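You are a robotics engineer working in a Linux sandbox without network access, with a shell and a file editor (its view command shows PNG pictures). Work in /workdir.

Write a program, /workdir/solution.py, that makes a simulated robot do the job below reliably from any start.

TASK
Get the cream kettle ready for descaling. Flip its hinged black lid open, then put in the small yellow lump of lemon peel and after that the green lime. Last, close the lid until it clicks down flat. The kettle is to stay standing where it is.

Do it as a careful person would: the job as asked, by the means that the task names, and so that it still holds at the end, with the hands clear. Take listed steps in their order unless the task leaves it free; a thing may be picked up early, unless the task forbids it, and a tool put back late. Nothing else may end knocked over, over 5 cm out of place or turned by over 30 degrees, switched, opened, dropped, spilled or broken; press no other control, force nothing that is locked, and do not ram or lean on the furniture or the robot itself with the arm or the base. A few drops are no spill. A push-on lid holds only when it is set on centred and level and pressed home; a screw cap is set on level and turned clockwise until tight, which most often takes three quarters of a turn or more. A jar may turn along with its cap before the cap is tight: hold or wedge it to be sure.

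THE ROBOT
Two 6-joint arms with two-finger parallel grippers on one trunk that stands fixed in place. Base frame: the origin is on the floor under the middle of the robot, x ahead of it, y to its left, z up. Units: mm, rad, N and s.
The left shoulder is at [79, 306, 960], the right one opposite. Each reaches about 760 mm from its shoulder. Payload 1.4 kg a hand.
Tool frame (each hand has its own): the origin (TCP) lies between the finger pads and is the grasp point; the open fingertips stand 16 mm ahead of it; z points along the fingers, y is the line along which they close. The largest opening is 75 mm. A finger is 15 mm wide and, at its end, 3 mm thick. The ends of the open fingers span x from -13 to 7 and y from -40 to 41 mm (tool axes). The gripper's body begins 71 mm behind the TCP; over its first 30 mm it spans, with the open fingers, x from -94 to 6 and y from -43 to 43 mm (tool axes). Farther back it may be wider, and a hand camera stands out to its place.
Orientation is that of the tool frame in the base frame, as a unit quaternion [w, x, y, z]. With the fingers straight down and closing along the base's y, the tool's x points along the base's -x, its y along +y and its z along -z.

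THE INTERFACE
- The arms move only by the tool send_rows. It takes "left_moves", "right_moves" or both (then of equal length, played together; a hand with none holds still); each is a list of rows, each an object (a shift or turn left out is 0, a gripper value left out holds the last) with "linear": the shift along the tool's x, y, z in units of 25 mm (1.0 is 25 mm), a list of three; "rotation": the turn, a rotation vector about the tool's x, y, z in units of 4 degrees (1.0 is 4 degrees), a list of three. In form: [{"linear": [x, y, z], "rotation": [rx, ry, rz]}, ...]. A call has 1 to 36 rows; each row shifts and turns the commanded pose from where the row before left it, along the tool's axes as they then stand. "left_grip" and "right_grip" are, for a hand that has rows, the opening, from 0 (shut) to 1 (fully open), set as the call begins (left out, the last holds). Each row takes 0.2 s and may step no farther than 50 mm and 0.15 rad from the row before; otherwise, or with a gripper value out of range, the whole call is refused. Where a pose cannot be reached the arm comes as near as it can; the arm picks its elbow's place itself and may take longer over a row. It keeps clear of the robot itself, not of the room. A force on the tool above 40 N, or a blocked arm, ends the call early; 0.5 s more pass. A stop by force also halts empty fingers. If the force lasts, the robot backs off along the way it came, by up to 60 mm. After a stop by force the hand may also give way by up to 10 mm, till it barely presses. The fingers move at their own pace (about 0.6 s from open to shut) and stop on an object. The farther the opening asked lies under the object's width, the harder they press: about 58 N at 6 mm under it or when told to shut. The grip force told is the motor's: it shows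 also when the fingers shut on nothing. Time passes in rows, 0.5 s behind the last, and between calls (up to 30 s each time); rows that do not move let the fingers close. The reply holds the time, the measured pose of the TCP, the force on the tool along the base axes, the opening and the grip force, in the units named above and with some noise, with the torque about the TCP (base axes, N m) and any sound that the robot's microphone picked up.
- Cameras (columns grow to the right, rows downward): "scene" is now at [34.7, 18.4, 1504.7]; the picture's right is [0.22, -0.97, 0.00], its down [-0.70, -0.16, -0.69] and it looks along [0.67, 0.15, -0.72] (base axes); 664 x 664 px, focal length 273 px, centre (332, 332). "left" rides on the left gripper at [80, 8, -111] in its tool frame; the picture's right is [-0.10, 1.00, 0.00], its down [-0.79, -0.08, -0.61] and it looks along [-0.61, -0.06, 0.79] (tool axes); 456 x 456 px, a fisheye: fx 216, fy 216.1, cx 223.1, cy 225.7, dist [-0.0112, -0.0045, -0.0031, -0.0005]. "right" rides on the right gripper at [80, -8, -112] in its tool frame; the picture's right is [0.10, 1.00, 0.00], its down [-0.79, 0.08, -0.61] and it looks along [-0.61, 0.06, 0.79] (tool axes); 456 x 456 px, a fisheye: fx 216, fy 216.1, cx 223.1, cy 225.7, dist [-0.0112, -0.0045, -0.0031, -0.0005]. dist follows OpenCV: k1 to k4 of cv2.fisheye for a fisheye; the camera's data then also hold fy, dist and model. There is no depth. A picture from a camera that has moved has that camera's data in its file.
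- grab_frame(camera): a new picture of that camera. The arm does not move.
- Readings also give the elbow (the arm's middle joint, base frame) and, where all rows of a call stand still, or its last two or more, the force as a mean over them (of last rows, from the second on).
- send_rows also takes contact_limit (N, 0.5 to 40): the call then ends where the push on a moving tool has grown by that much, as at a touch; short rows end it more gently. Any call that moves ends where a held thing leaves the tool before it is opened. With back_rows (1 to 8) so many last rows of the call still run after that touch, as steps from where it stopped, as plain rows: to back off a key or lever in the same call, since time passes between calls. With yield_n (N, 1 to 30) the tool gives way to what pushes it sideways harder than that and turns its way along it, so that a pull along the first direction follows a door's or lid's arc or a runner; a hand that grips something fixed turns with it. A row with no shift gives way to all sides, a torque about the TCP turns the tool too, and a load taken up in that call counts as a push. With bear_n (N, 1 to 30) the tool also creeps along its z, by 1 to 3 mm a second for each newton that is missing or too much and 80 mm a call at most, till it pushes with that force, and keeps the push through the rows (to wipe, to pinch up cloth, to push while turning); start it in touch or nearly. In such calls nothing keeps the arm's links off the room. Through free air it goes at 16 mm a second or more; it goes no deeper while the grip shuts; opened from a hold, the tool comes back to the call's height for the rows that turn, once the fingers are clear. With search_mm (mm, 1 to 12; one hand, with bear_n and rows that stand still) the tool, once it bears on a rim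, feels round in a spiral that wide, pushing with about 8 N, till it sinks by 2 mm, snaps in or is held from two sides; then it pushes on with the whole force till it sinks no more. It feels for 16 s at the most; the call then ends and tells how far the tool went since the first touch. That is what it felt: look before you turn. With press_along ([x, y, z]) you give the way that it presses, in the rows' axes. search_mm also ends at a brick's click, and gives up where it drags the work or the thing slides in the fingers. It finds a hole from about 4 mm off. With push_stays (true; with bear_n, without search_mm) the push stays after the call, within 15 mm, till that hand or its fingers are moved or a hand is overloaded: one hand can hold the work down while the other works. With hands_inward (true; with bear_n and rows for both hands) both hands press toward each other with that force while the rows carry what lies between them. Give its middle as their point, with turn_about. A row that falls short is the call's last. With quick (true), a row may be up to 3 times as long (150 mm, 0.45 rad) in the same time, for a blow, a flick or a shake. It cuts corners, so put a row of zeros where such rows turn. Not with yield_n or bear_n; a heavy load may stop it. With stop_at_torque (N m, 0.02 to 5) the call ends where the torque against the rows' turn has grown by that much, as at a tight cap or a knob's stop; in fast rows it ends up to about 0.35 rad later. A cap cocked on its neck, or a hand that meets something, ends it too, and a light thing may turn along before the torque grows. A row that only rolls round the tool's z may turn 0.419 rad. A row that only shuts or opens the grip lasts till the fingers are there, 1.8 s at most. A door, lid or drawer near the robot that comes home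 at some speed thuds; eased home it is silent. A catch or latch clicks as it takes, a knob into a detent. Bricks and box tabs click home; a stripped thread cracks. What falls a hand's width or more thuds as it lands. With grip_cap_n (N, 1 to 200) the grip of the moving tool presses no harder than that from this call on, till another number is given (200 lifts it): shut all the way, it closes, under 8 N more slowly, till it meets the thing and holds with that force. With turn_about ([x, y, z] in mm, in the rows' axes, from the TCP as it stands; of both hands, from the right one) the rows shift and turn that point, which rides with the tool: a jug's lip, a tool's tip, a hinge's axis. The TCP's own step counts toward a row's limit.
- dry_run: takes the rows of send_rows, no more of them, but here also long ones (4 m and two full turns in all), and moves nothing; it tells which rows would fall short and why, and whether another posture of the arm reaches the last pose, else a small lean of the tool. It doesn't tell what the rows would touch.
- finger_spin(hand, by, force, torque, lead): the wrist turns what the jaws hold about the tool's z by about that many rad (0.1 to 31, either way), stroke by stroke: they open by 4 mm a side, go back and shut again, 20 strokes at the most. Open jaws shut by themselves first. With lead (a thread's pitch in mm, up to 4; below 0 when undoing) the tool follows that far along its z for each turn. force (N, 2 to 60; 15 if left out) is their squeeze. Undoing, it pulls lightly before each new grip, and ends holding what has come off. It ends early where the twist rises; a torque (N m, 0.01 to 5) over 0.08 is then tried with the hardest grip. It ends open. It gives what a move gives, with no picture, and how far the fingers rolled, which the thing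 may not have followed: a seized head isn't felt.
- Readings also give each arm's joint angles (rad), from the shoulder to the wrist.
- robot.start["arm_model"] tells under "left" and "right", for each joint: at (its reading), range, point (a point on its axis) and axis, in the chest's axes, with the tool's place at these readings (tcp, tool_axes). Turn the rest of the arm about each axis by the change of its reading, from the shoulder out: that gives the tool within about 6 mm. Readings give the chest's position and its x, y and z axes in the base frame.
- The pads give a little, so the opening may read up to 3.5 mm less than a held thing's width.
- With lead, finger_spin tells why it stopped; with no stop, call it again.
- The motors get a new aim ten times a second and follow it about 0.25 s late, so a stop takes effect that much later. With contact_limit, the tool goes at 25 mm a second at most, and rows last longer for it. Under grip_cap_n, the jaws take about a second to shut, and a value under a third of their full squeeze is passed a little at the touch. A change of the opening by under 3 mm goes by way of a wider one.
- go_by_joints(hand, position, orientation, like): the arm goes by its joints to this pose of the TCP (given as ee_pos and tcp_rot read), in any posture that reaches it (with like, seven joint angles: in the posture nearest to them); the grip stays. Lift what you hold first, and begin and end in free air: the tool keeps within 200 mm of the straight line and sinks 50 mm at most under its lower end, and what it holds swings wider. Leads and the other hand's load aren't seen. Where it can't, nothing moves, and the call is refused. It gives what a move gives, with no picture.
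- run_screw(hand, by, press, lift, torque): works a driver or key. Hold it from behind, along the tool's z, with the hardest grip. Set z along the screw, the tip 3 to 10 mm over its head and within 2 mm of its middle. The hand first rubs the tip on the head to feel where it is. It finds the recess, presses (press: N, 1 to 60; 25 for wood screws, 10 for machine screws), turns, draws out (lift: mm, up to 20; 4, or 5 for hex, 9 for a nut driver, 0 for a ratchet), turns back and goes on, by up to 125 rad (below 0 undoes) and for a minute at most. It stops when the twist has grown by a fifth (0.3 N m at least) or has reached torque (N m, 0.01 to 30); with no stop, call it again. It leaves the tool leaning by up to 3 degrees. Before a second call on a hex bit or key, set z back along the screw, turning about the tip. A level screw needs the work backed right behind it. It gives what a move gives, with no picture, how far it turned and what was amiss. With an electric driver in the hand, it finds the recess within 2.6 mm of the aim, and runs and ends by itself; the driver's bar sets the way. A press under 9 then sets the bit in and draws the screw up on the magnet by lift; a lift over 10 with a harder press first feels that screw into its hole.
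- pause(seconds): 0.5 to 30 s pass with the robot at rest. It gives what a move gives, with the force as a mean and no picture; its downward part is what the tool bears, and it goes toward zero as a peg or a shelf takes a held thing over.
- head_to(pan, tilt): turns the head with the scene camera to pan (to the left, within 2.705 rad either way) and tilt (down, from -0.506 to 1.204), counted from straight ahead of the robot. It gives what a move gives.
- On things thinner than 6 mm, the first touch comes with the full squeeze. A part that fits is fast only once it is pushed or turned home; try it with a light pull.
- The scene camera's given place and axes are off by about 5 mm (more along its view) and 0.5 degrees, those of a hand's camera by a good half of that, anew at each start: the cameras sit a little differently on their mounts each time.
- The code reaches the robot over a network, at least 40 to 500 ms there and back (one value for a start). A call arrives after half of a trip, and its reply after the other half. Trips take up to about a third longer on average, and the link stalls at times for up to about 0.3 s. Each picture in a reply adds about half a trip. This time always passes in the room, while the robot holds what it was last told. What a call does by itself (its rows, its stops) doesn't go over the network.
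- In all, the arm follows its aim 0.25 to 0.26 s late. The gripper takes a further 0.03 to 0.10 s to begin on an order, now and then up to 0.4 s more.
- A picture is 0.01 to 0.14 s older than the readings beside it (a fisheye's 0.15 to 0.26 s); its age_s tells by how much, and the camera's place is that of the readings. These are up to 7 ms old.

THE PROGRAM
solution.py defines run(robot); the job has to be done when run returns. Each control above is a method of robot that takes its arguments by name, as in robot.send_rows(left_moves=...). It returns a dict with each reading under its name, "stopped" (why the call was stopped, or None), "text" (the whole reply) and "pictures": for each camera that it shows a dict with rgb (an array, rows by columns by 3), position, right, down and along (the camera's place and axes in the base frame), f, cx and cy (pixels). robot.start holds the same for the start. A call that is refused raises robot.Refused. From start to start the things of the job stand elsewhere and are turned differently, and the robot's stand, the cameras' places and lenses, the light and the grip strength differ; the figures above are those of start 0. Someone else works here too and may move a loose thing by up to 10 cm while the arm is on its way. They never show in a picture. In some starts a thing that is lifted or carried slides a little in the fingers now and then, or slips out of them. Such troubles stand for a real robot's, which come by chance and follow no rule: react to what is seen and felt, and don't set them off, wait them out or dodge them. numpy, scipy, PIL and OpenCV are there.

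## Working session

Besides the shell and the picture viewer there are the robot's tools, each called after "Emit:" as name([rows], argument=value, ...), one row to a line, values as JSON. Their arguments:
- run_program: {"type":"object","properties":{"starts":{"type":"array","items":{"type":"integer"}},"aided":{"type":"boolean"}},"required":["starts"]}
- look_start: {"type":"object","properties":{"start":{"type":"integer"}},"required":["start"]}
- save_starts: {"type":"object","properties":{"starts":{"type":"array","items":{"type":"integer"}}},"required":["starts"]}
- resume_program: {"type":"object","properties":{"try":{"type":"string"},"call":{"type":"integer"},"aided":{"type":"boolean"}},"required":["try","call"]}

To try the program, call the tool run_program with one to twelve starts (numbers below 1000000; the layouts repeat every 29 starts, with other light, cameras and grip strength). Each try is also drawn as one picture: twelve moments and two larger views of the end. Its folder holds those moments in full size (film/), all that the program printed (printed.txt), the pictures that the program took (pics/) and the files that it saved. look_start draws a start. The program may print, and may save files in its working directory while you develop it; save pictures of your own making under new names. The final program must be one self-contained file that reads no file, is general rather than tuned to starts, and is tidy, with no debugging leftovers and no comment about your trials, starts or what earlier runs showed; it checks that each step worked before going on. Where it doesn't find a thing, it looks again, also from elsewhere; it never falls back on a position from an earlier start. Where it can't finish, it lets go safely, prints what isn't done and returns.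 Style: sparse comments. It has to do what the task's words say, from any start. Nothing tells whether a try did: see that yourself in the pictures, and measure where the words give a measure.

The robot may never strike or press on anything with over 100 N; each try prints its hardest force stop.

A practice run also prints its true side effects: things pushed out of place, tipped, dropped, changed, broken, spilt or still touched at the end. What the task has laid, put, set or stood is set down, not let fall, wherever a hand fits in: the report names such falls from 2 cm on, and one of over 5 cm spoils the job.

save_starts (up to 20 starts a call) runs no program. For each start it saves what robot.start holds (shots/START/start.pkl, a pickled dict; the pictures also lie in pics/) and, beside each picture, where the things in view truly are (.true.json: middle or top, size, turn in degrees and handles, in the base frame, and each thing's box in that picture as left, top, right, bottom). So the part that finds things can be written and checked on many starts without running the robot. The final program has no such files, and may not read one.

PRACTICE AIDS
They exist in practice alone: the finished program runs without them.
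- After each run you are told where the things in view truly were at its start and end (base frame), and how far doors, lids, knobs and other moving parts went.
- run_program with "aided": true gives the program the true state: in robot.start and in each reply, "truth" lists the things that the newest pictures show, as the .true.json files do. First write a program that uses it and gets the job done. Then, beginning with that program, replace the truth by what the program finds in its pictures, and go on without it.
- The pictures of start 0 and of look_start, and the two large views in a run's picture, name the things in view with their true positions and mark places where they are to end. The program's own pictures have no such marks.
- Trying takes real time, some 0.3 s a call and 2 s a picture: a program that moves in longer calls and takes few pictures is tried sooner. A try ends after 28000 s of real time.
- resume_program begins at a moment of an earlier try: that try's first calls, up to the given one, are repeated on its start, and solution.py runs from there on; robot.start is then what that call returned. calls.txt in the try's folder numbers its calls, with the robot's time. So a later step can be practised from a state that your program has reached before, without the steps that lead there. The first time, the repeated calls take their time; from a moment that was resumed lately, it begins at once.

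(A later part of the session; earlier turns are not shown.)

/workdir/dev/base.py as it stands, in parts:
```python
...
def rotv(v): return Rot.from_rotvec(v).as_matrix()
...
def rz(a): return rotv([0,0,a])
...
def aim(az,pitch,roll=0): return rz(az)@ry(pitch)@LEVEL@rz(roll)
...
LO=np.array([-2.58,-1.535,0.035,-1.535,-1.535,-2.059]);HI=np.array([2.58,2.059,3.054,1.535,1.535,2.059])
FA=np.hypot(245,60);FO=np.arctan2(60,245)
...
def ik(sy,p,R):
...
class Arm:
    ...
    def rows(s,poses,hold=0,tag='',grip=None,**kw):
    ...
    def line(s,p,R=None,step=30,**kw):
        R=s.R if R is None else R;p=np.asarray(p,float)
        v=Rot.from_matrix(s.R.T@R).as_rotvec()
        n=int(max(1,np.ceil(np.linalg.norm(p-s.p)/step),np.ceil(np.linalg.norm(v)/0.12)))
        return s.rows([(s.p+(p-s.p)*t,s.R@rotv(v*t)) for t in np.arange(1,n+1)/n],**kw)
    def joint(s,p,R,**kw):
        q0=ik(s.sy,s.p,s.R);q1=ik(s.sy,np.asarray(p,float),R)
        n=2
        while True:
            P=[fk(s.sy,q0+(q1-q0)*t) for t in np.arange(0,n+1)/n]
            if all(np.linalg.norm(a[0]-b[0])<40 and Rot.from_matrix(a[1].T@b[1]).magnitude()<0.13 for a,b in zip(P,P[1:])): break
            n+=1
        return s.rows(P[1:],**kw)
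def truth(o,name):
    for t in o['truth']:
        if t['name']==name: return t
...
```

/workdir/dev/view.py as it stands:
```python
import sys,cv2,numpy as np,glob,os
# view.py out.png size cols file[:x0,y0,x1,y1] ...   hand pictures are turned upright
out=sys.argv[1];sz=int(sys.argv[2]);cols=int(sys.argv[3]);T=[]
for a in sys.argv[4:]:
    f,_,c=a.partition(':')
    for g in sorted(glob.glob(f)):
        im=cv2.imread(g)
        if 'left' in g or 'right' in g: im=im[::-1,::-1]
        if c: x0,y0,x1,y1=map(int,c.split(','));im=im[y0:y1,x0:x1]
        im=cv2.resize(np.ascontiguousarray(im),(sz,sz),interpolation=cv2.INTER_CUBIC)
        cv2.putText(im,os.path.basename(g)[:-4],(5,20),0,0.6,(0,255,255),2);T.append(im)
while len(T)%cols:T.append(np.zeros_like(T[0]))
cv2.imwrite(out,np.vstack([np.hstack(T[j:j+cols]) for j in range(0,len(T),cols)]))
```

View /workdir/dev/v.png

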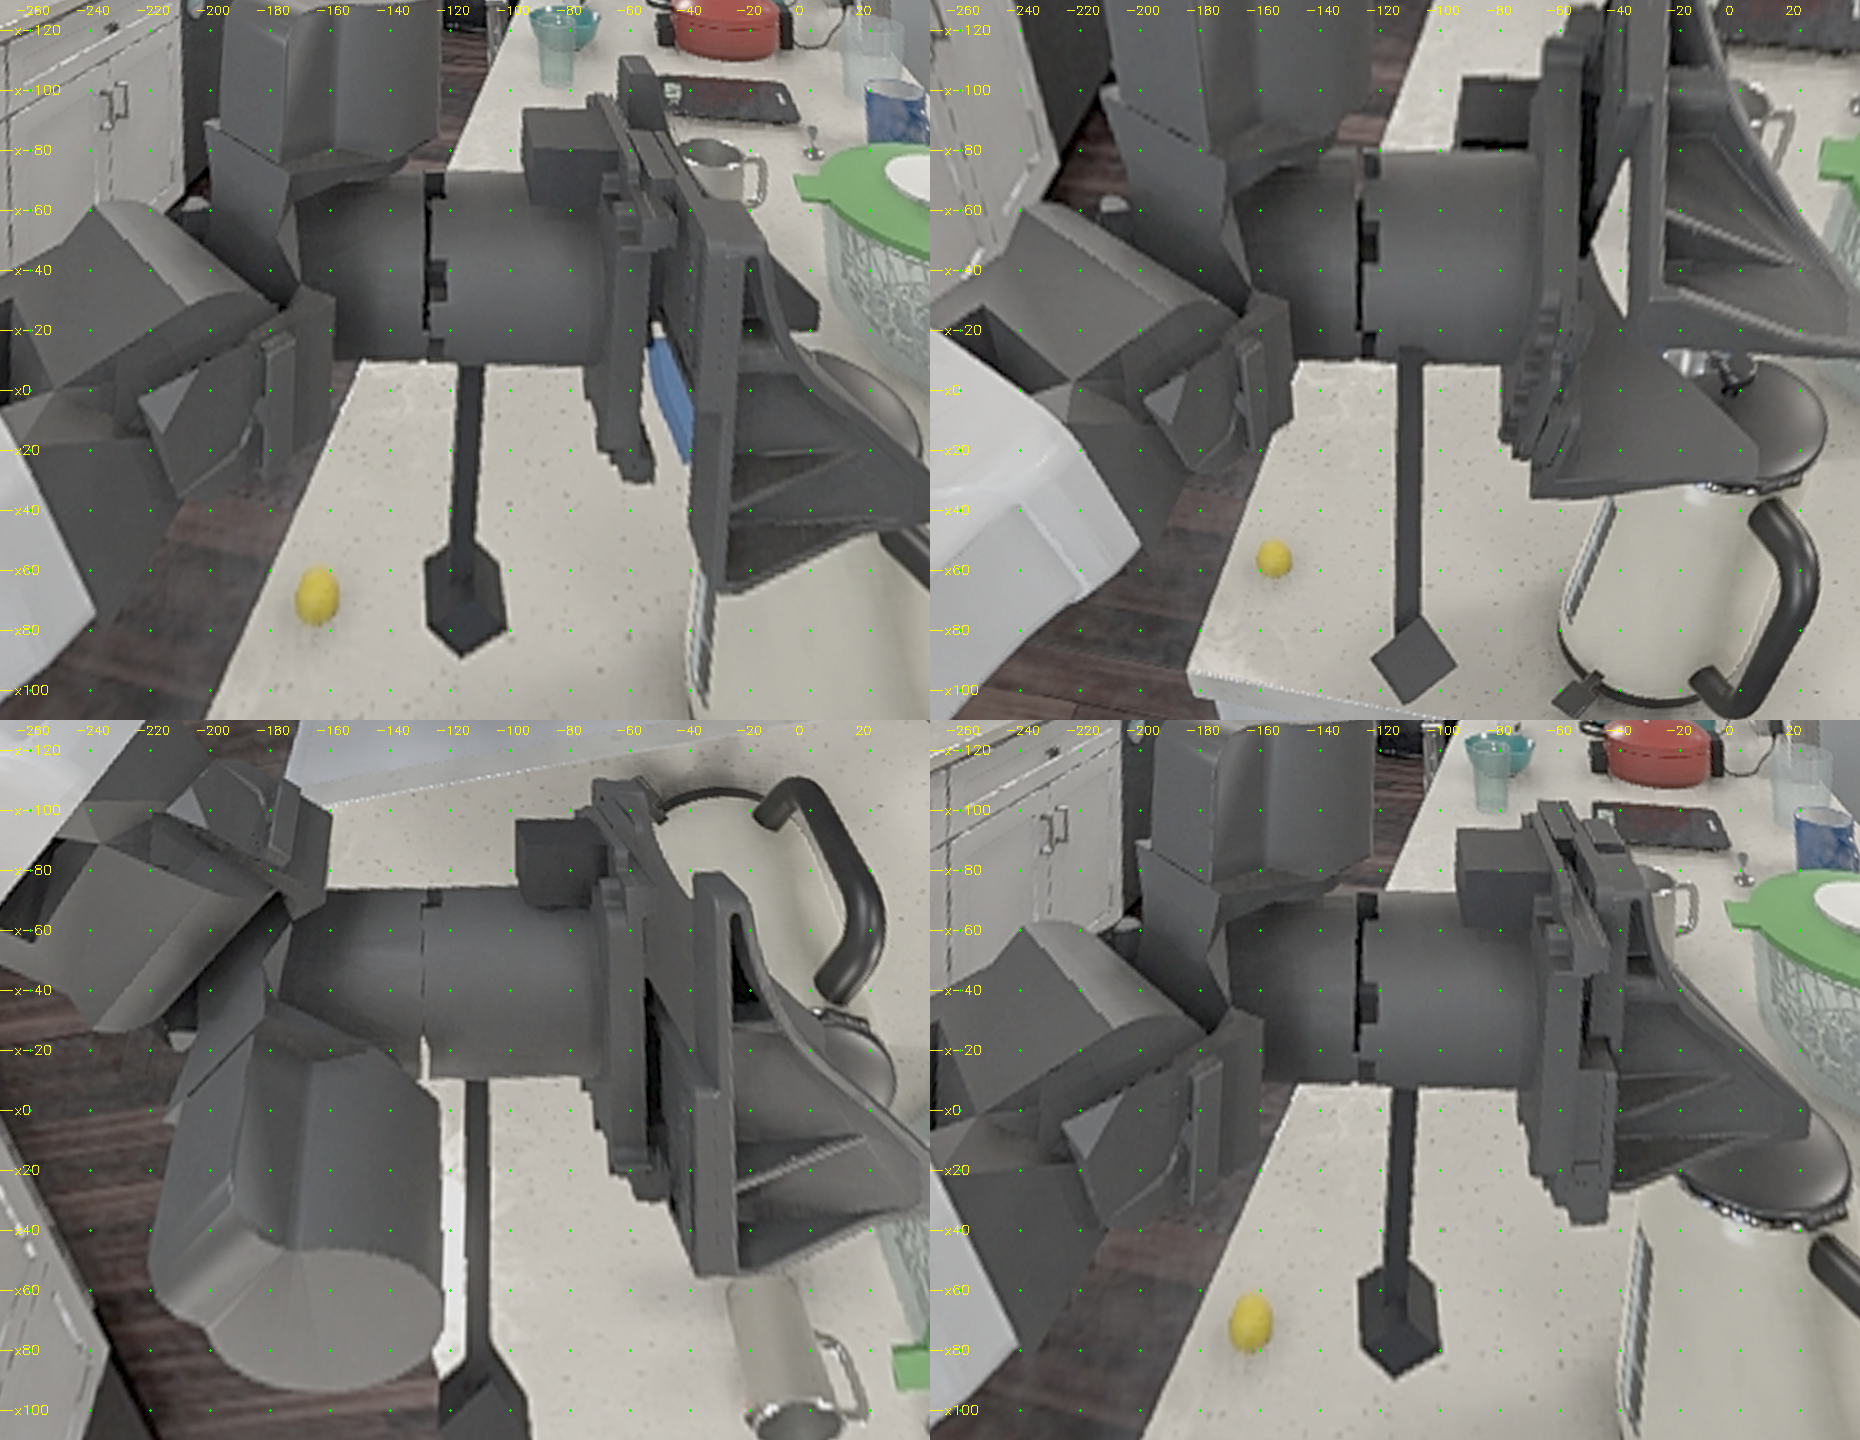

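```bash
cd /workdir
cat > dev/plan0.py <<'E'
import sys;sys.path.insert(0,'dev')
from base import *
import json
def vik(sy,p,R):
    W=p-R@np.array([44,0,166.3])-[60,sy*300,960]
    az=np.arctan2(W[...,1],W[...,0]);c,s=np.cos(az)[...,None],np.sin(az)[...,None]
    f=c*R[...,0,:]+s*R[...,1,:];l=c*R[...,1,:]-s*R[...,0,:]
    wy=np.arcsin(np.clip(l[...,2],-1,1));S=np.arctan2(f[...,2],R[...,2,2])%(2*np.pi);ro=np.arctan2(l[...,0],l[...,1])
    r=np.hypot(W[...,0],W[...,1])-20-74*np.sin(S);z=W[...,2]-74*np.cos(S);d=np.hypot(r,z)
    cc=np.clip((d*d-264**2-FA**2)/(2*264*FA),-1,1);b=np.arccos(cc)
    sh=np.arctan2(r,z)-np.arctan2(FA*np.sin(b),264+FA*cc);el=b+FO
    q=np.stack([az,sh,el,S-sh-el,wy,ro],-1)
    m=np.minimum(q-LO,HI-q);m[...,2]=np.minimum(m[...,2],(264+FA-d)/100)
    m[...,4]-=.15
    return q,m.min(-1)
def best(c,yaw,verbose=False):
    K=rz(yaw);pv=c+K@[62,0,199];kn=c+K@[-13,0,225];ax=K@[0,1,0];out=[]
    th=np.radians([0,20,40,60,84]);H=Rot.from_rotvec(th[:,None]*ax).as_matrix()
    G=[(a,p) for a in np.radians(np.arange(-110,111,5)) for p in np.radians([10,15,20,25,30,35,40])]
    R0=np.array([aim(a,p) for a,p in G])
    for sy in(1,-1):
        R=H[None]@R0[:,None];P=pv+H@(kn-pv)-R@np.array([0,0,6.])
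        P=np.concatenate([P,P[:,[0,-1]]-R[:,[0,-1]]@np.array([15,0,70.])],1);R=np.concatenate([R,R[:,[0,-1]]],1)
        q,m=vik(sy,P,R);m=m.min(1)
        rel=np.degrees(np.arcsin(np.abs(np.cos(np.array(G)[:,0]-yaw))))
        m[rel>RELMAX]=-9
        i=m.argmax();out.append((round(m[i],2),sy,np.degrees(G[i]).round(),rel[i].round()))
    return max(out,key=lambda x:x[0])
for RELMAX in (15,30,45):
    print(RELMAX)
    for x,y in[(420,0),(520,0),(620,0),(650,0),(620,150),(450,150)]:
        print(x,y,[float(best(np.array([x,y,914.]),np.radians(a))[0]) for a in range(-180,180,20)])
E
python3 dev/plan0.py
```

```text
15
420 0 [0.45, 0.61, 0.65, 0.43, 0.45, 0.61, 0.65, 0.42, 0.13, -1.19, 0.13, 0.42, 0.65, 0.61, 0.45, 0.43, 0.65, 0.61]
520 0 [0.35, 0.65, 0.61, 0.68, 0.61, 0.62, 0.67, 0.38, 0.03, -2.1, 0.03, 0.38, 0.67, 0.62, 0.61, 0.68, 0.61, 0.65]
620 0 [-0.21, 0.23, 0.47, 0.48, 0.29, 0.49, 0.44, -0.1, -0.83, -2.87, -0.83, -0.1, 0.44, 0.49, 0.29, 0.48, 0.47, 0.23]
650 0 [-0.46, -0.01, 0.24, 0.27, 0.09, 0.27, 0.2, -0.38, -1.12, -3.07, -1.12, -0.38, 0.2, 0.27, 0.09, 0.27, 0.24, -0.01]
620 150 [-0.66, 0.36, 0.67, 0.6, 0.6, 0.26, -0.2, -0.48, -1.19, -1.99, -2.1, -0.09, 0.43, 0.64, 0.64, 0.57, 0.05, -0.32]
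450 150 [0.57, 0.43, 0.6, 0.66, 0.37, 0.6, 0.6, 0.6, 0.28, -0.45, -0.9, 0.09, 0.35, 0.63, 0.6, 0.39, 0.6, 0.61]
30
420 0 [0.45, 0.61, 0.65, 0.53, 0.45, 0.61, 0.65, 0.52, 0.13, -1.19, 0.13, 0.52, 0.65, 0.61, 0.45, 0.53, 0.65, 0.61]
520 0 [0.35, 0.65, 0.61, 0.68, 0.61, 0.62, 0.68, 0.38, 0.03, -2.1, 0.03, 0.38, 0.68, 0.62, 0.61, 0.68, 0.61, 0.65]
620 0 [-0.08, 0.3, 0.48, 0.48, 0.35, 0.49, 0.44, -0.08, -0.83, -2.81, -0.83, -0.08, 0.44, 0.49, 0.35, 0.48, 0.48, 0.3]
650 0 [-0.22, 0.13, 0.26, 0.27, 0.19, 0.27, 0.2, -0.36, -1.12, -3.0, -1.12, -0.36, 0.2, 0.27, 0.19, 0.27, 0.26, 0.13]
620 150 [-0.41, 0.36, 0.67, 0.6, 0.6, 0.26, -0.2, -0.46, -1.19, -1.99, -2.1, -0.09, 0.43, 0.64, 0.64, 0.57, 0.05, -0.24]
450 150 [0.57, 0.43, 0.6, 0.66, 0.5, 0.6, 0.6, 0.6, 0.28, -0.45, -0.9, 0.16, 0.53, 0.63, 0.6, 0.39, 0.6, 0.61]
45
420 0 [0.45, 0.61, 0.65, 0.53, 0.45, 0.61, 0.65, 0.52, 0.13, -1.19, 0.13, 0.52, 0.65, 0.61, 0.45, 0.53, 0.65, 0.61]
520 0 [0.35, 0.65, 0.61, 0.68, 0.61, 0.62, 0.68, 0.38, 0.03, -2.1, 0.03, 0.38, 0.68, 0.62, 0.61, 0.68, 0.61, 0.65]
620 0 [-0.08, 0.3, 0.48, 0.48, 0.35, 0.49, 0.44, -0.08, -0.83, -2.81, -0.83, -0.08, 0.44, 0.49, 0.35, 0.48, 0.48, 0.3]
650 0 [-0.18, 0.13, 0.26, 0.27, 0.19, 0.27, 0.2, -0.36, -1.12, -3.0, -1.12, -0.36, 0.2, 0.27, 0.19, 0.27, 0.26, 0.13]
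620 150 [-0.28, 0.36, 0.67, 0.6, 0.6, 0.26, -0.2, -0.46, -1.19, -1.99, -2.1, -0.09, 0.43, 0.64, 0.64, 0.57, 0.05, -0.24]
450 150 [0.57, 0.43, 0.6, 0.66, 0.5, 0.6, 0.6, 0.6, 0.28, -0.45, -0.9, 0.16, 0.53, 0.63, 0.6, 0.39, 0.6, 0.61]
```

```bash
cd /workdir
python3 dev/view.py dev/v.png 450 4 shots/2[4578]/pics/000_scene.png:100,130,560,590
cat > dev/e5.py <<'E'
def run(robot):
    log=[('start',robot.start)]
    L=Arm(robot,'left',log);A=Arm(robot,'right',log)
    def look(*cams):
        for c in cams:
            o=robot.grab_frame(camera=c);log.append(('g',o))
        print('   ',[(t['name'],t['centre']) for t in o['truth'] if t['name'] in('lime','lemon peel','kettle')])
    try:
        L.line(L.p-L.R@[15,0,70],tag='back')
        L.line(L.p+[-100,60,0],tag='back')
        R=aim(0,np.radians(48));p=np.array([687,300,930.])-R[:,2]*4
        L.joint([560,340,1100],aim(0,.7),grip=0.8,tag='via')
        L.joint(p-R[:,2]*40+[0,0,40],R,tag='pre');look('left')
        L.line(p,R,step=10,tag='at',hold=2);look('left')
        L.rows([],hold=6,grip=0,grip_cap_n=25,tag='grip');look('left')
        L.line(p+[-80,30,100],R,tag='lift');look('left')
        R=aim(-.2,np.radians(25))
        L.joint([380,250,1230],R,tag='via')
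        L.joint([440,130,1230],R,tag='via')
        L.joint([540,125,1230],aim(-.2,np.radians(20)),tag='over');look('left','scene')
        L.rows([],hold=6,grip=0.8,tag='drop');look('left','scene')
        L.joint([380,300,1250],R,tag='via')
        R=aim(0.6,np.radians(70));p=np.array([455,-43,939.])
        A.line(A.p+[-20,0,130],tag='up')
        A.joint(p+[0,0,70],R,tag='pre');look('right')
        A.line(p,R,step=10,tag='at',hold=2);look('right')
        A.rows([],hold=6,grip=0,grip_cap_n=25,tag='grip');look('right')
        A.line(p+[-30,-30,100],R,tag='lift');look('right')
        R=aim(.8,np.radians(25))
        A.joint([440,0,1180],R,tag='via')
        A.line([540,130,1165],R,tag='over')
        A.line([540,130,1135],R,tag='over');look('right','scene')
        A.rows([],hold=6,grip=1,tag='drop');look('right','scene')
    finally:
        pickle.dump(log,open('log.pkl','wb'))
E
cat dev/base.py dev/e5.py > solution.py; cat runs/005_start0/calls.txt | sed -n 10,22p
```

```text
10 14.1 s send_rows
11 14.2 s grab_frame
12 15.3 s send_rows
13 16.8 s send_rows
14 22.0 s send_rows
15 29.3 s send_rows
16 29.5 s grab_frame
17 29.7 s grab_frame
18 31.4 s send_rows
19 31.6 s grab_frame
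20 31.8 s grab_frame
21 34.7 s send_rows
22 35.7 s send_rows
```

View /workdir/dev/v.png

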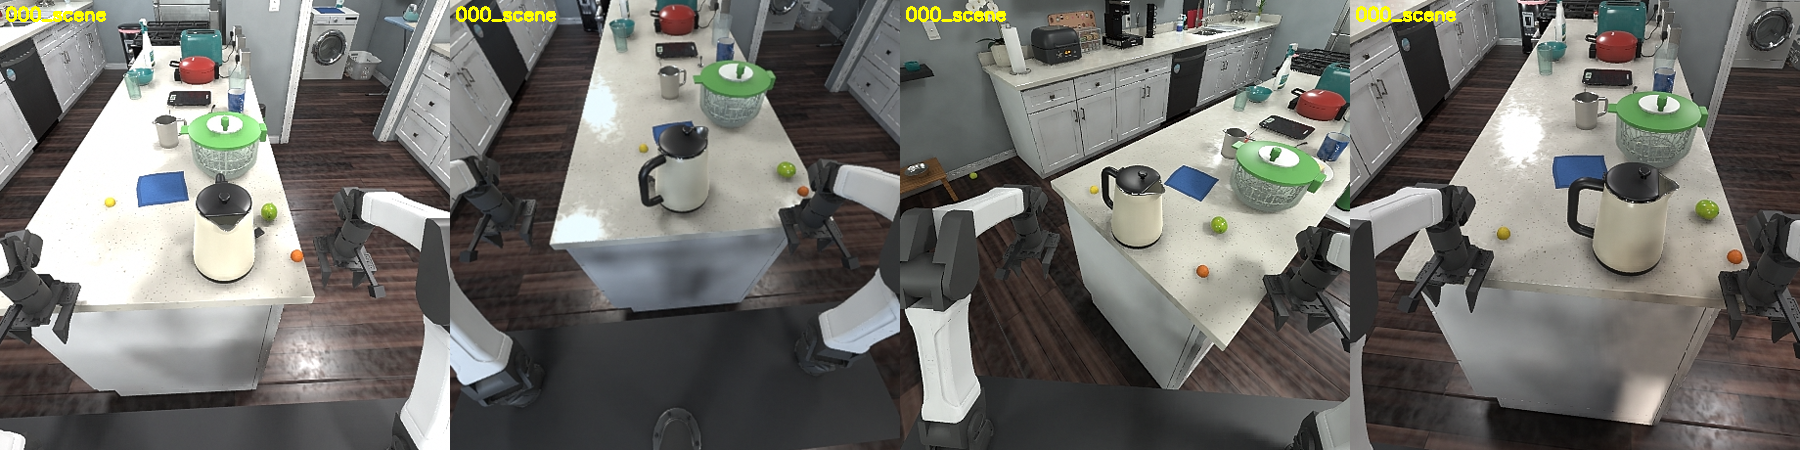

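Emit:
resume_program(try="runs/005_start0", call=18, aided=true)

```text
start 0: the program crashed; ended at 61 s after 21 calls; force stops 0; side effects: none; picture: runs/008_start0/film.png
truly, at the start (base frame, mm): kettle lid middle [539.0, 141.0, 1113.0], turned to -0.0 degrees (shut 0.0, open 82.0); lemon peel middle [687.0, 300.0, 925.0], turned -94.0 degrees; kettle middle [540.0, 169.0, 1012.0], turned 90.0 degrees; lime middle [455.0, -43.0, 937.0], turned 169.0 degrees; carrot end middle [460.0, -142.0, 925.0], turned 0.0 degrees; kettle switch middle [637.0, 193.0, 936.0], turned to -0.0 degrees (shut 0.0, open 14.0); top snack drawer middle [585.0, 115.0, 746.0], slid to 0.0 (shut 0.0, open 475.0)
truly, at the end (base frame, mm): kettle lid middle [541.0, 192.0, 1170.0], turned to 81.9 degrees (shut 0.0, open 82.0); kettle middle [541.0, 170.0, 1012.0], turned 89.0 degrees; lime middle [455.0, -43.0, 937.0], turned 169.0 degrees; carrot end middle [460.0, -142.0, 925.0], turned 0.0 degrees
truly, parts that move: kettle lid turns from 0 (shut) to 82 (open) degrees: -0 at the start, -0 to 82 on the way, 81.9 at the end; kettle switch turns from 0 (shut) to 14 (open) degrees: -0 at the start, -0 to -0 on the way, 0 at the end; top snack drawer slides from 0 (shut) to 475 (open) mm: 0 at the start, 0 to 0 on the way, 0 at the end
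[-0.39 -0.09 -0.27] F [-6.2, 0.5, -1.7] w 59.9 0.1 stop None [] []
    [('lemon peel', [687.0, 300.0, 925.0]), ('kettle', [541.0, 170.0, 1012.0]), ('lime', [455.0, -43.0, 937.0])]
at left t 42.8 cmd [684.32 300.   932.97] err [-0.22 -0.9   7.23] rot [-0.39 -0.45 -0.27] F [-3.9, 0.6, 0.6] w 59.9 0.1 stop None [] []
    [('lemon peel', [687.0, 300.0, 925.0]), ('kettle', [541.0, 170.0, 1012.0]), ('lime', [455.0, -43.0, 937.0])]
grip left t 46.6 cmd [684.32 300.   932.97] err [ 0.68 -0.7   3.63] rot [-0.4  -0.31  0.09] F [-1.2, 0.9, 1.2] w 29.5 21.7 stop None [] []
    [('lemon peel', [687.0, 300.0, 925.0]), ('kettle', [541.0, 170.0, 1012.0]), ('lime', [455.0, -43.0, 937.0])]
lift left t 48.5 cmd [ 604.32  330.   1032.97] err [ 5.38 -0.8  -8.47] rot [-0.53  0.53  0.41] F [5.0, -0.3, 0.2] w 29.5 21.8 stop None [] []
    [('lemon peel', [612.0, 328.0, 1013.0]), ('kettle', [541.0, 170.0, 1012.0]), ('lime', [455.0, -43.0, 937.0])]
via left t 51.1 cmd [ 380.  250. 1230.] err [4.3 1.4 3.6] rot [-0.16 -0.29  0.35] F [1.0, 1.7, 3.4] w 29.5 21.8 stop None [] []
via left t 52.6 cmd [ 440.  130. 1230.] err [-1.9  1.4 -3.8] rot [-0.09  0.89 -0.23] F [-4.7, 3.8, -7.2] w 29.5 22.4 stop None [] []
over left t 53.8 cmd [ 540.  125. 1230.] err [-2.5 -0.2 -4.4] rot [-0.18  0.72  0.22] F [-7.4, 2.9, -7.9] w 29.5 21.8 stop None [] []
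    [('lemon peel', [542.0, 122.0, 1217.0]), ('kettle', [541.0, 170.0, 1012.0]), ('lime', [455.0, -43.0, 937.0])]
drop left t 57.2 cmd [ 540.  125. 1230.] err [-3.  -0.8 -4.5] rot [-0.17  0.82  0.21] F [0.4, -0.3, 0.4] w 60.5 0.0 stop None [] ['heard: thud']
    [('kettle', [541.0, 170.0, 1012.0]), ('lime', [455.0, -43.0, 937.0])]
via left t 59.6 cmd [ 380.  300. 1250.] err [4.2 0.2 3.7] rot [-0.44 -0.1   0.17] F [3.0, -1.5, 5.3] w 60.5 0.0 stop None [] []
up right t 60.9 cmd [ 309.8 -301.4 1327.7] err [ 13.8   2.2 -76.3] rot [-0.46 -1.33  0.24] F [-1.5, 0.5, -7.5] w 75.1 0.0 stop None [] []
Traceback (most recent call last):
  File "solution.py", line 111, in run
    A.joint(p+[0,0,70],R,tag='pre');look('right')
    ~~~~~~~^^^^^^^^^^^^^^^^^^^^^^^^
  File "solution.py", line 62, in joint
    P=[fk(s.sy,q0+(q1-q0)*t) for t in np.arange(0,n+1)/n]
                   ~~^~~
TypeError: unsupported operand type(s) for -: 'float' and 'NoneType'
```

```bash
cd /workdir; tail -4 runs/008_start0/calls.txt; python3 - <<'E'
s=open('dev/e5.py').read()
a=s.index("        L.line(L.p-L.R");b=s.index("        R=aim(0.6")
s=s[:a]+s[b:].replace("        A.line(A.p+[-20,0,130],tag='up')\n","")
s=s.replace("    finally",'''        A.line([440,0,1200],R,tag='away');A.joint([330,-300,1200],aim(0.5,0.6),tag='ready')
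        kn=np.array([541,126,1139.]);pv=np.array([541,201,1113.]);ax=np.array([-1,0,0.])
        R=aim(-0.3,np.radians(25));p0=kn-R[:,2]*5
        def arc(a,b):
            return [(pv+rotv(ax*t)@(p0-pv),rotv(ax*t)@R) for t in np.radians(np.linspace(a,b,int(abs(a-b)/2.5)+1))]
        p1,R1=arc(82,70)[0]
        L.joint(p1-R1@[15,0,70],R1,tag='pre',grip=.7);look('left')
        L.line(p1,R1,step=10,tag='at');look('left')
        L.rows([],hold=5,grip=0,grip_cap_n=10,tag='grip')
        L.rows(arc(82,10),tag='10');look('left')
        for a in (7,4,1,-2):
            L.rows(arc(a+3,a),tag=str(a));look('left');print(truth(log[-1][1],'kettle lid')['now'])
        L.rows([],hold=3,grip=.7,tag='open')
        L.line(L.p-L.R@[25,0,70],tag='back')
    finally''')
open('dev/e6.py','w').write(s)
E
cat dev/base.py dev/e6.py > solution.py
```

```text
36 57.3 s grab_frame
37 57.5 s grab_frame
38 59.6 s send_rows
39 60.9 s send_rows
```

Emit:
resume_program(try="runs/008_start0", call=38, aided=true)

```text
start 0: the program ran to its end; ended at 108 s after 35 calls; force stops 0; side effects: none; picture: runs/009_start0/film.png
truly, at the start (base frame, mm): kettle lid middle [539.0, 141.0, 1113.0], turned to -0.0 degrees (shut 0.0, open 82.0); lemon peel middle [687.0, 300.0, 925.0], turned -94.0 degrees; kettle middle [540.0, 169.0, 1012.0], turned 90.0 degrees; lime middle [455.0, -43.0, 937.0], turned 169.0 degrees; carrot end middle [460.0, -142.0, 925.0], turned 0.0 degrees; kettle switch middle [637.0, 193.0, 936.0], turned to -0.0 degrees (shut 0.0, open 14.0); top snack drawer middle [585.0, 115.0, 746.0], slid to 0.0 (shut 0.0, open 475.0)
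truly, at the end (base frame, mm): kettle lid middle [540.0, 143.0, 1113.0], turned to -0.0 degrees (shut 0.0, open 82.0); kettle middle [542.0, 171.0, 1012.0], turned 88.0 degrees; lime middle [380.0, -67.0, 935.0], turned 135.0 degrees; carrot end middle [460.0, -142.0, 925.0], turned 0.0 degrees; blue dish cloth middle [752.0, -17.0, 915.0]; top snack drawer middle [585.0, 115.0, 746.0], slid to 0.0 (shut 0.0, open 475.0)
truly, parts that move: kettle lid turns from 0 (shut) to 82 (open) degrees: -0 at the start, -0 to 82 on the way, -0 at the end; kettle switch turns from 0 (shut) to 14 (open) degrees: -0 at the start, -0 to -0 on the way, 0 at the end; top snack drawer slides from 0 (shut) to 475 (open) mm: 0 at the start, 0 to 0 on the way, 0 at the end
', [508.0, 88.0, 1134.0])]
drop right t 78.5 cmd [ 540.  130. 1135.] err [-28.4 -37.6  -2.1] rot [-1.05  0.08  0.63] F [5.9, 4.1, 3.2] w 74.9 0.1 stop None [] []
    [('lemon peel', [579.0, 99.0, 950.0]), ('kettle', [541.0, 170.0, 1012.0]), ('lime', [380.0, -67.0, 935.0])]
away right t 80.8 cmd [ 440.    0. 1200.] err [-29.5 -37.3   7.2] rot [ 0.09 -0.93  0.19] F [2.8, 4.2, 4.8] w 74.9 0.1 stop None [] []
ready right t 83.6 cmd [ 330. -300. 1200.] err [-28.4 -39.9   3.6] rot [-0.05 -0.01 -0.  ] F [0.6, 1.5, -2.5] w 74.9 0.0 stop None [] []
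pre left t 86.9 cmd [ 482.12  263.69 1179.16] err [-3.52 -1.39 -0.66] rot [0.28 0.1  0.24] F [0.0, -0.5, 3.9] w 52.7 0.0 stop None [] []
    [('kettle', [541.0, 170.0, 1012.0]), ('lime', [380.0, -67.0, 935.0])]
at left t 89.3 cmd [ 536.67  218.59 1189.86] err [-6.67 -0.89 -5.36] rot [-0.19  0.38 -0.26] F [-3.3, -0.1, 0.5] w 52.7 0.1 stop None [] []
    [('kettle', [541.0, 170.0, 1012.0]), ('lime', [380.0, -67.0, 935.0])]
grip left t 93.2 cmd [ 536.67  218.59 1189.86] err [-6.47 -1.19 -3.86] rot [ 0.   -0.37 -0.31] F [-4.4, -0.5, -0.1] w 23.4 9.3 stop None [] []
10 left t 99.6 cmd [ 536.67  133.34 1153.48] err [-6.07  0.36 -5.18] rot [-0.31  0.17 -0.2 ] F [-5.0, 2.1, 0.6] w 23.4 9.2 stop None [] []
    [('kettle', [542.0, 171.0, 1012.0]), ('lime', [380.0, -67.0, 935.0])]
7 left t 100.9 cmd [ 536.67  131.31 1149.88] err [-5.97  0.89 -4.88] rot [-0.38  0.17 -0.22] F [-4.2, 1.5, -0.1] w 23.4 8.9 stop None [] []
    [('kettle', [542.0, 171.0, 1012.0]), ('lime', [380.0, -67.0, 935.0])]
4.0
4 left t 102.2 cmd [ 536.67  129.48 1146.18] err [-6.27  1.22 -4.88] rot [-0.64 -0.01 -0.21] F [-3.4, 1.7, 0.1] w 23.4 8.9 stop None [] []
    [('kettle', [542.0, 171.0, 1012.0]), ('lime', [380.0, -67.0, 935.0])]
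1.1
1 left t 103.4 cmd [ 536.67  127.84 1142.39] err [-6.27  1.96 -2.59] rot [-0.77  0.2   0.1 ] F [-7.2, 3.5, 0.9] w 23.4 8.4 stop None [] ['heard: click']
    [('kettle', [542.0, 171.0, 1012.0]), ('lime', [380.0, -67.0, 935.0])]
-0.0
-2 left t 104.7 cmd [ 536.67  126.4  1138.53] err [-6.07  2.8   0.87] rot [-1.26 -0.45  0.51] F [-4.7, 4.7, 0.1] w 23.4 8.7 stop None [] []
    [('kettle', [542.0, 171.0, 1012.0]), ('lime', [380.0, -67.0, 935.0])]
-0.0
open left t 107.2 cmd [ 536.67  126.4  1138.53] err [-5.97  3.7   1.27] rot [-1.32 -0.44  0.61] F [-0.6, 0.3, 0.3] w 52.2 0.0 stop None [] []
back left t 108.4 cmd [ 486.16  140.2  1191.28] err [ -1.96  -0.8  -10.48] rot [ 0.04  0.82 -0.13] F [3.1, -0.9, 1.4] w 52.2 0.1 stop None [] []
```

```bash
cd /workdir; head -24 runs/009_start0/printed.txt | cut -c1-260; d=runs/009_start0/pics; python3 dev/view.py dev/v.png 400 5 $d/*_right.png
```

```text
pre right t 62.6 cmd [ 455.  -43. 1009.] err [2.  1.2 5.6] rot [ 0.41 -0.87  0.37] F [1.6, -0.1, 0.4] w 75.1 0.1 stop None [] []
    [('lemon peel', [579.0, 99.0, 950.0]), ('kettle', [541.0, 170.0, 1012.0]), ('lime', [455.0, -43.0, 937.0])]
at right t 65.5 cmd [455. -43. 939.] err [ 0.5  1.4 -2.1] rot [-0.31  0.23  0.45] F [5.5, 3.7, 0.7] w 75.1 0.1 stop None [] []
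    [('lemon peel', [579.0, 99.0, 950.0]), ('kettle', [541.0, 170.0, 1012.0]), ('lime', [455.0, -43.0, 937.0])]
grip right t 68.8 cmd [455. -43. 939.] err [ 0.6  1.5 -2.5] rot [-0.28  0.12  0.44] F [3.9, 2.8, 0.7] w 50.3 20.1 stop None [] []
    [('lemon peel', [579.0, 99.0, 950.0]), ('kettle', [541.0, 170.0, 1012.0]), ('lime', [455.0, -43.0, 937.0])]
lift right t 70.9 cmd [ 425.  -73. 1039.] err [-0.9  3.9 -4.7] rot [-0.6   0.4   0.39] F [4.6, 4.0, 1.7] w 50.3 22.7 stop None [] []
    [('lemon peel', [579.0, 99.0, 950.0]), ('kettle', [541.0, 170.0, 1012.0]), ('lime', [422.0, -68.0, 1037.0])]
via right t 73.3 cmd [ 440.    0. 1180.] err [ 0.1  0.8 -6.7] rot [-1.    0.99 -0.3 ] F [7.1, 4.1, 6.0] w 49.8 21.4 stop None [] []
over right t 75.0 cmd [ 540.  130. 1165.] err [-31.2 -40.4   8.2] rot [-0.4  -0.65  0.55] F [-4.0, -3.8, -0.4] w 49.8 21.2 stop None [] []
over right t 75.9 cmd [ 540.  130. 1135.] err [-28.2 -37.8  -1.6] rot [-0.96  0.02  0.52] F [8.9, 7.1, 5.7] w 49.8 21.3 stop None [] []
    [('lemon peel', [579.0, 99.0, 950.0]), ('kettle', [541.0, 170.0, 1012.0]), ('lime', [508.0, 88.0, 1134.0])]
drop right t 78.5 cmd [ 540.  130. 1135.] err [-28.4 -37.6  -2.1] rot [-1.05  0.08  0.63] F [5.9, 4.1, 3.2] w 74.9 0.1 stop None [] []
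    [('lemon peel', [579.0, 99.0, 950.0]), ('kettle', [541.0, 170.0, 1012.0]), ('lime', [380.0, -67.0, 935.0])]
away right t 80.8 cmd [ 440.    0. 1200.] err [-29.5 -37.3   7.2] rot [ 0.09 -0.93  0.19] F [2.8, 4.2, 4.8] w 74.9 0.1 stop None [] []
ready right t 83.6 cmd [ 330. -300. 1200.] err [-28.4 -39.9   3.6] rot [-0.05 -0.01 -0.  ] F [0.6, 1.5, -2.5] w 74.9 0.0 stop None [] []
pre left t 86.9 cmd [ 482.12  263.69 1179.16] err [-3.52 -1.39 -0.66] rot [0.28 0.1  0.24] F [0.0, -0.5, 3.9] w 52.7 0.0 stop None [] []
    [('kettle', [541.0, 170.0, 1012.0]), ('lime', [380.0, -67.0, 935.0])]
at left t 89.3 cmd [ 536.67  218.59 1189.86] err [-6.67 -0.89 -5.36] rot [-0.19  0.38 -0.26] F [-3.3, -0.1, 0.5] w 52.7 0.1 stop None [] []
    [('kettle', [541.0, 170.0, 1012.0]), ('lime', [380.0, -67.0, 935.0])]
grip left t 93.2 cmd [ 536.67  218.59 1189.86] err [-6.47 -1.19 -3.86] rot [ 0.   -0.37 -0.31] F [-4.4, -0.5, -0.1] w 23.4 9.3 stop None [] []
10 left t 99.6 cmd [ 536.67  133.34 1153.48] err [-6.07  0.36 -5.18] rot [-0.31  0.17 -0.2 ] F [-5.0, 2.1, 0.6] w 23.4 9.2 stop None [] []
    [('kettle', [542.0, 171.0, 1012.0]), ('lime', [380.0, -67.0, 935.0])]
7 left t 100.9 cmd [ 536.67  131.31 1149.88] err [-5.97  0.89 -4.88] rot [-0.38  0.17 -0.22] F [-4.2, 1.5, -0.1] w 23.4 8.9 stop None [] []
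```

View /workdir/dev/v.png

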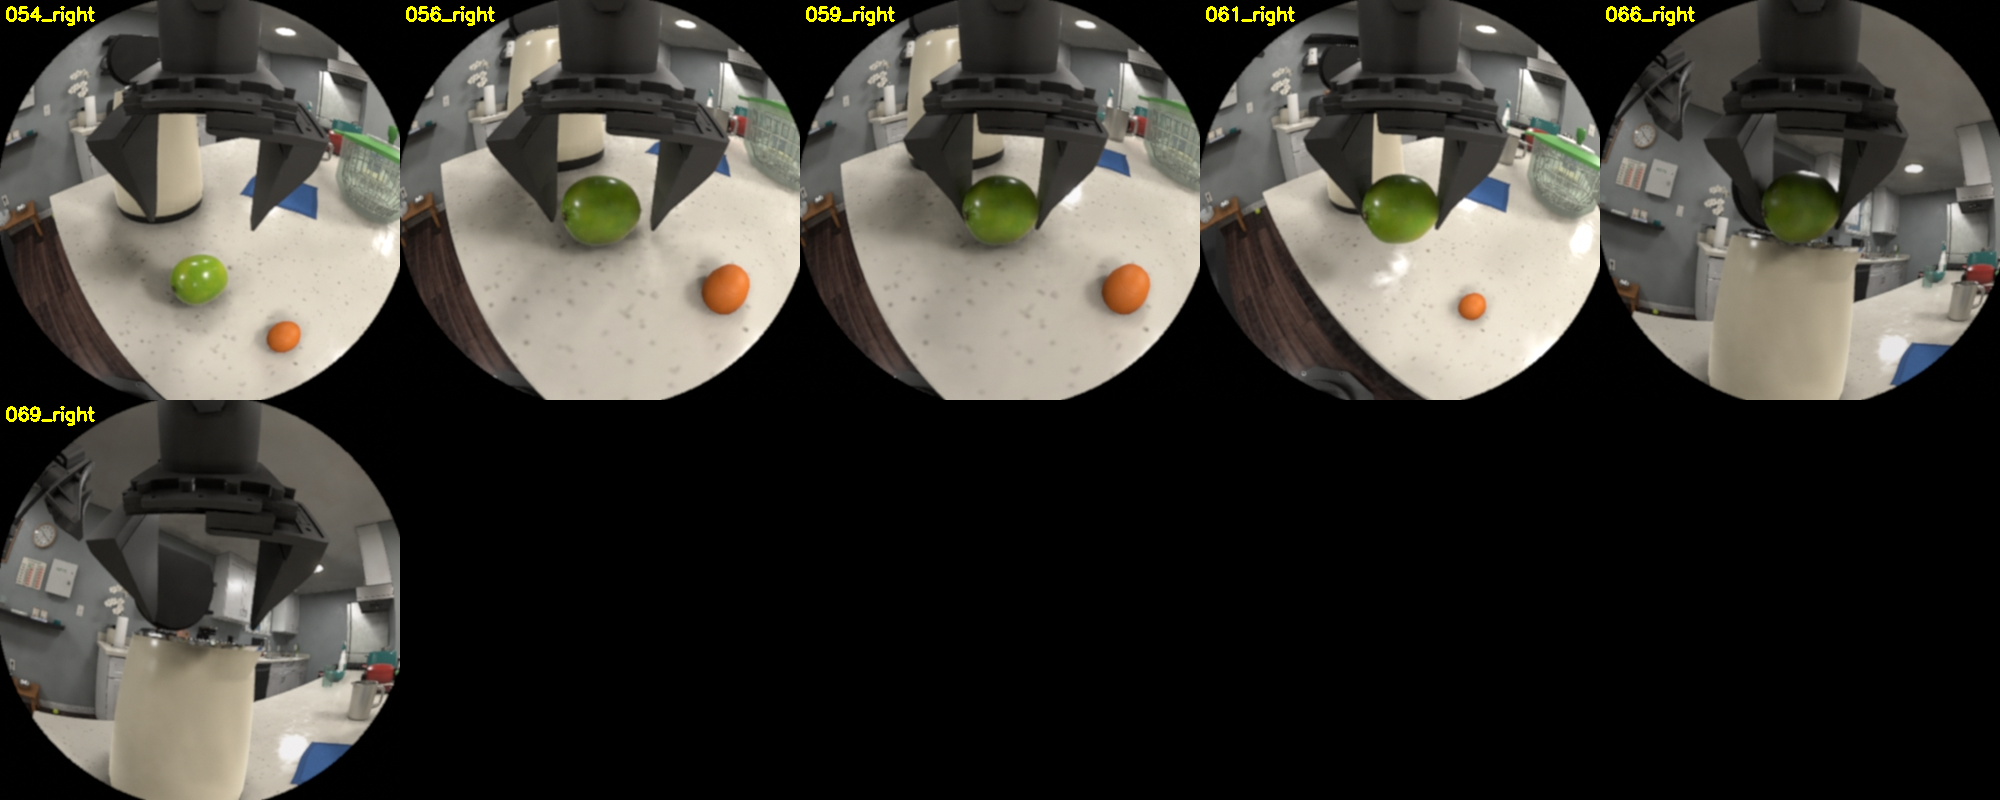

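```bash
cd /workdir; python3 - <<'E'
import sys;sys.path.insert(0,'dev')
from base import *
print(ik(-1,np.array([540,130,1165.]),aim(.8,np.radians(25))),ik(-1,np.array([540,130,1135.]),aim(.8,np.radians(25))))
log=pickle.load(open('runs/009_start0/log.pkl','rb'))
for t,o in log:
    if t=='over': print([l for l in o['text'].split('\n') if not l.startswith('left')],o.keys());break
for t,o in log:
    if t=='1': print({k:v for k,v in o.items() if k in('heard','stopped')})
E
```

```text
None None
['time: 75.0', 'right_ee_pos: [508.8, 89.6, 1173.2]', 'right_tcp_rot: [0.497, -0.335, 0.773, 0.207]', 'right_force: [-4.0, -3.8, -0.4]', 'right_ft_torque: [0.08, -0.13, 0.03]', 'right_grip_width: 49.8', 'right_grip_force: 21.2', 'right_joint angles: [0.691, 0.785, 0.0, 0.298, 0.922, 1.47, -0.061]', 'right_elbow: [221.1, -168.9, 1142.0]', 'right hand out of reach, approached as far as the arm can: row 5 (row 5: the arm is stretched; short by 23.0 mm and 0.0 rad)', "right joints allow a turn about the tool's z of: [0.524, -0.349]", 'chest position: [-0.0, 0.0, 960.0]', 'chest axes: [[1.0, 0.0, 0.0], [0.0, 1.0, 0.0], [0.0, 0.0, 1.0]]', 'head pan, tilt: [0.225, 0.806]'] dict_keys(['stopped', 'text', 'time', 'left_ee_pos', 'left_tcp_rot', 'left_force', 'left_ft_torque', 'left_grip_width', 'left_grip_force', 'left_joint angles', 'left_elbow', 'right_ee_pos', 'right_tcp_rot', 'right_force', 'right_ft_torque', 'right_grip_width', 'right_grip_force', 'right_joint angles', 'right_elbow', 'right hand out of reach, approached as far as the arm can', "right joints allow a turn about the tool's z of", 'chest position', 'chest axes', 'head pan, tilt', 'truth', 'pictures'])
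{'stopped': None, 'heard': 'click'}
```

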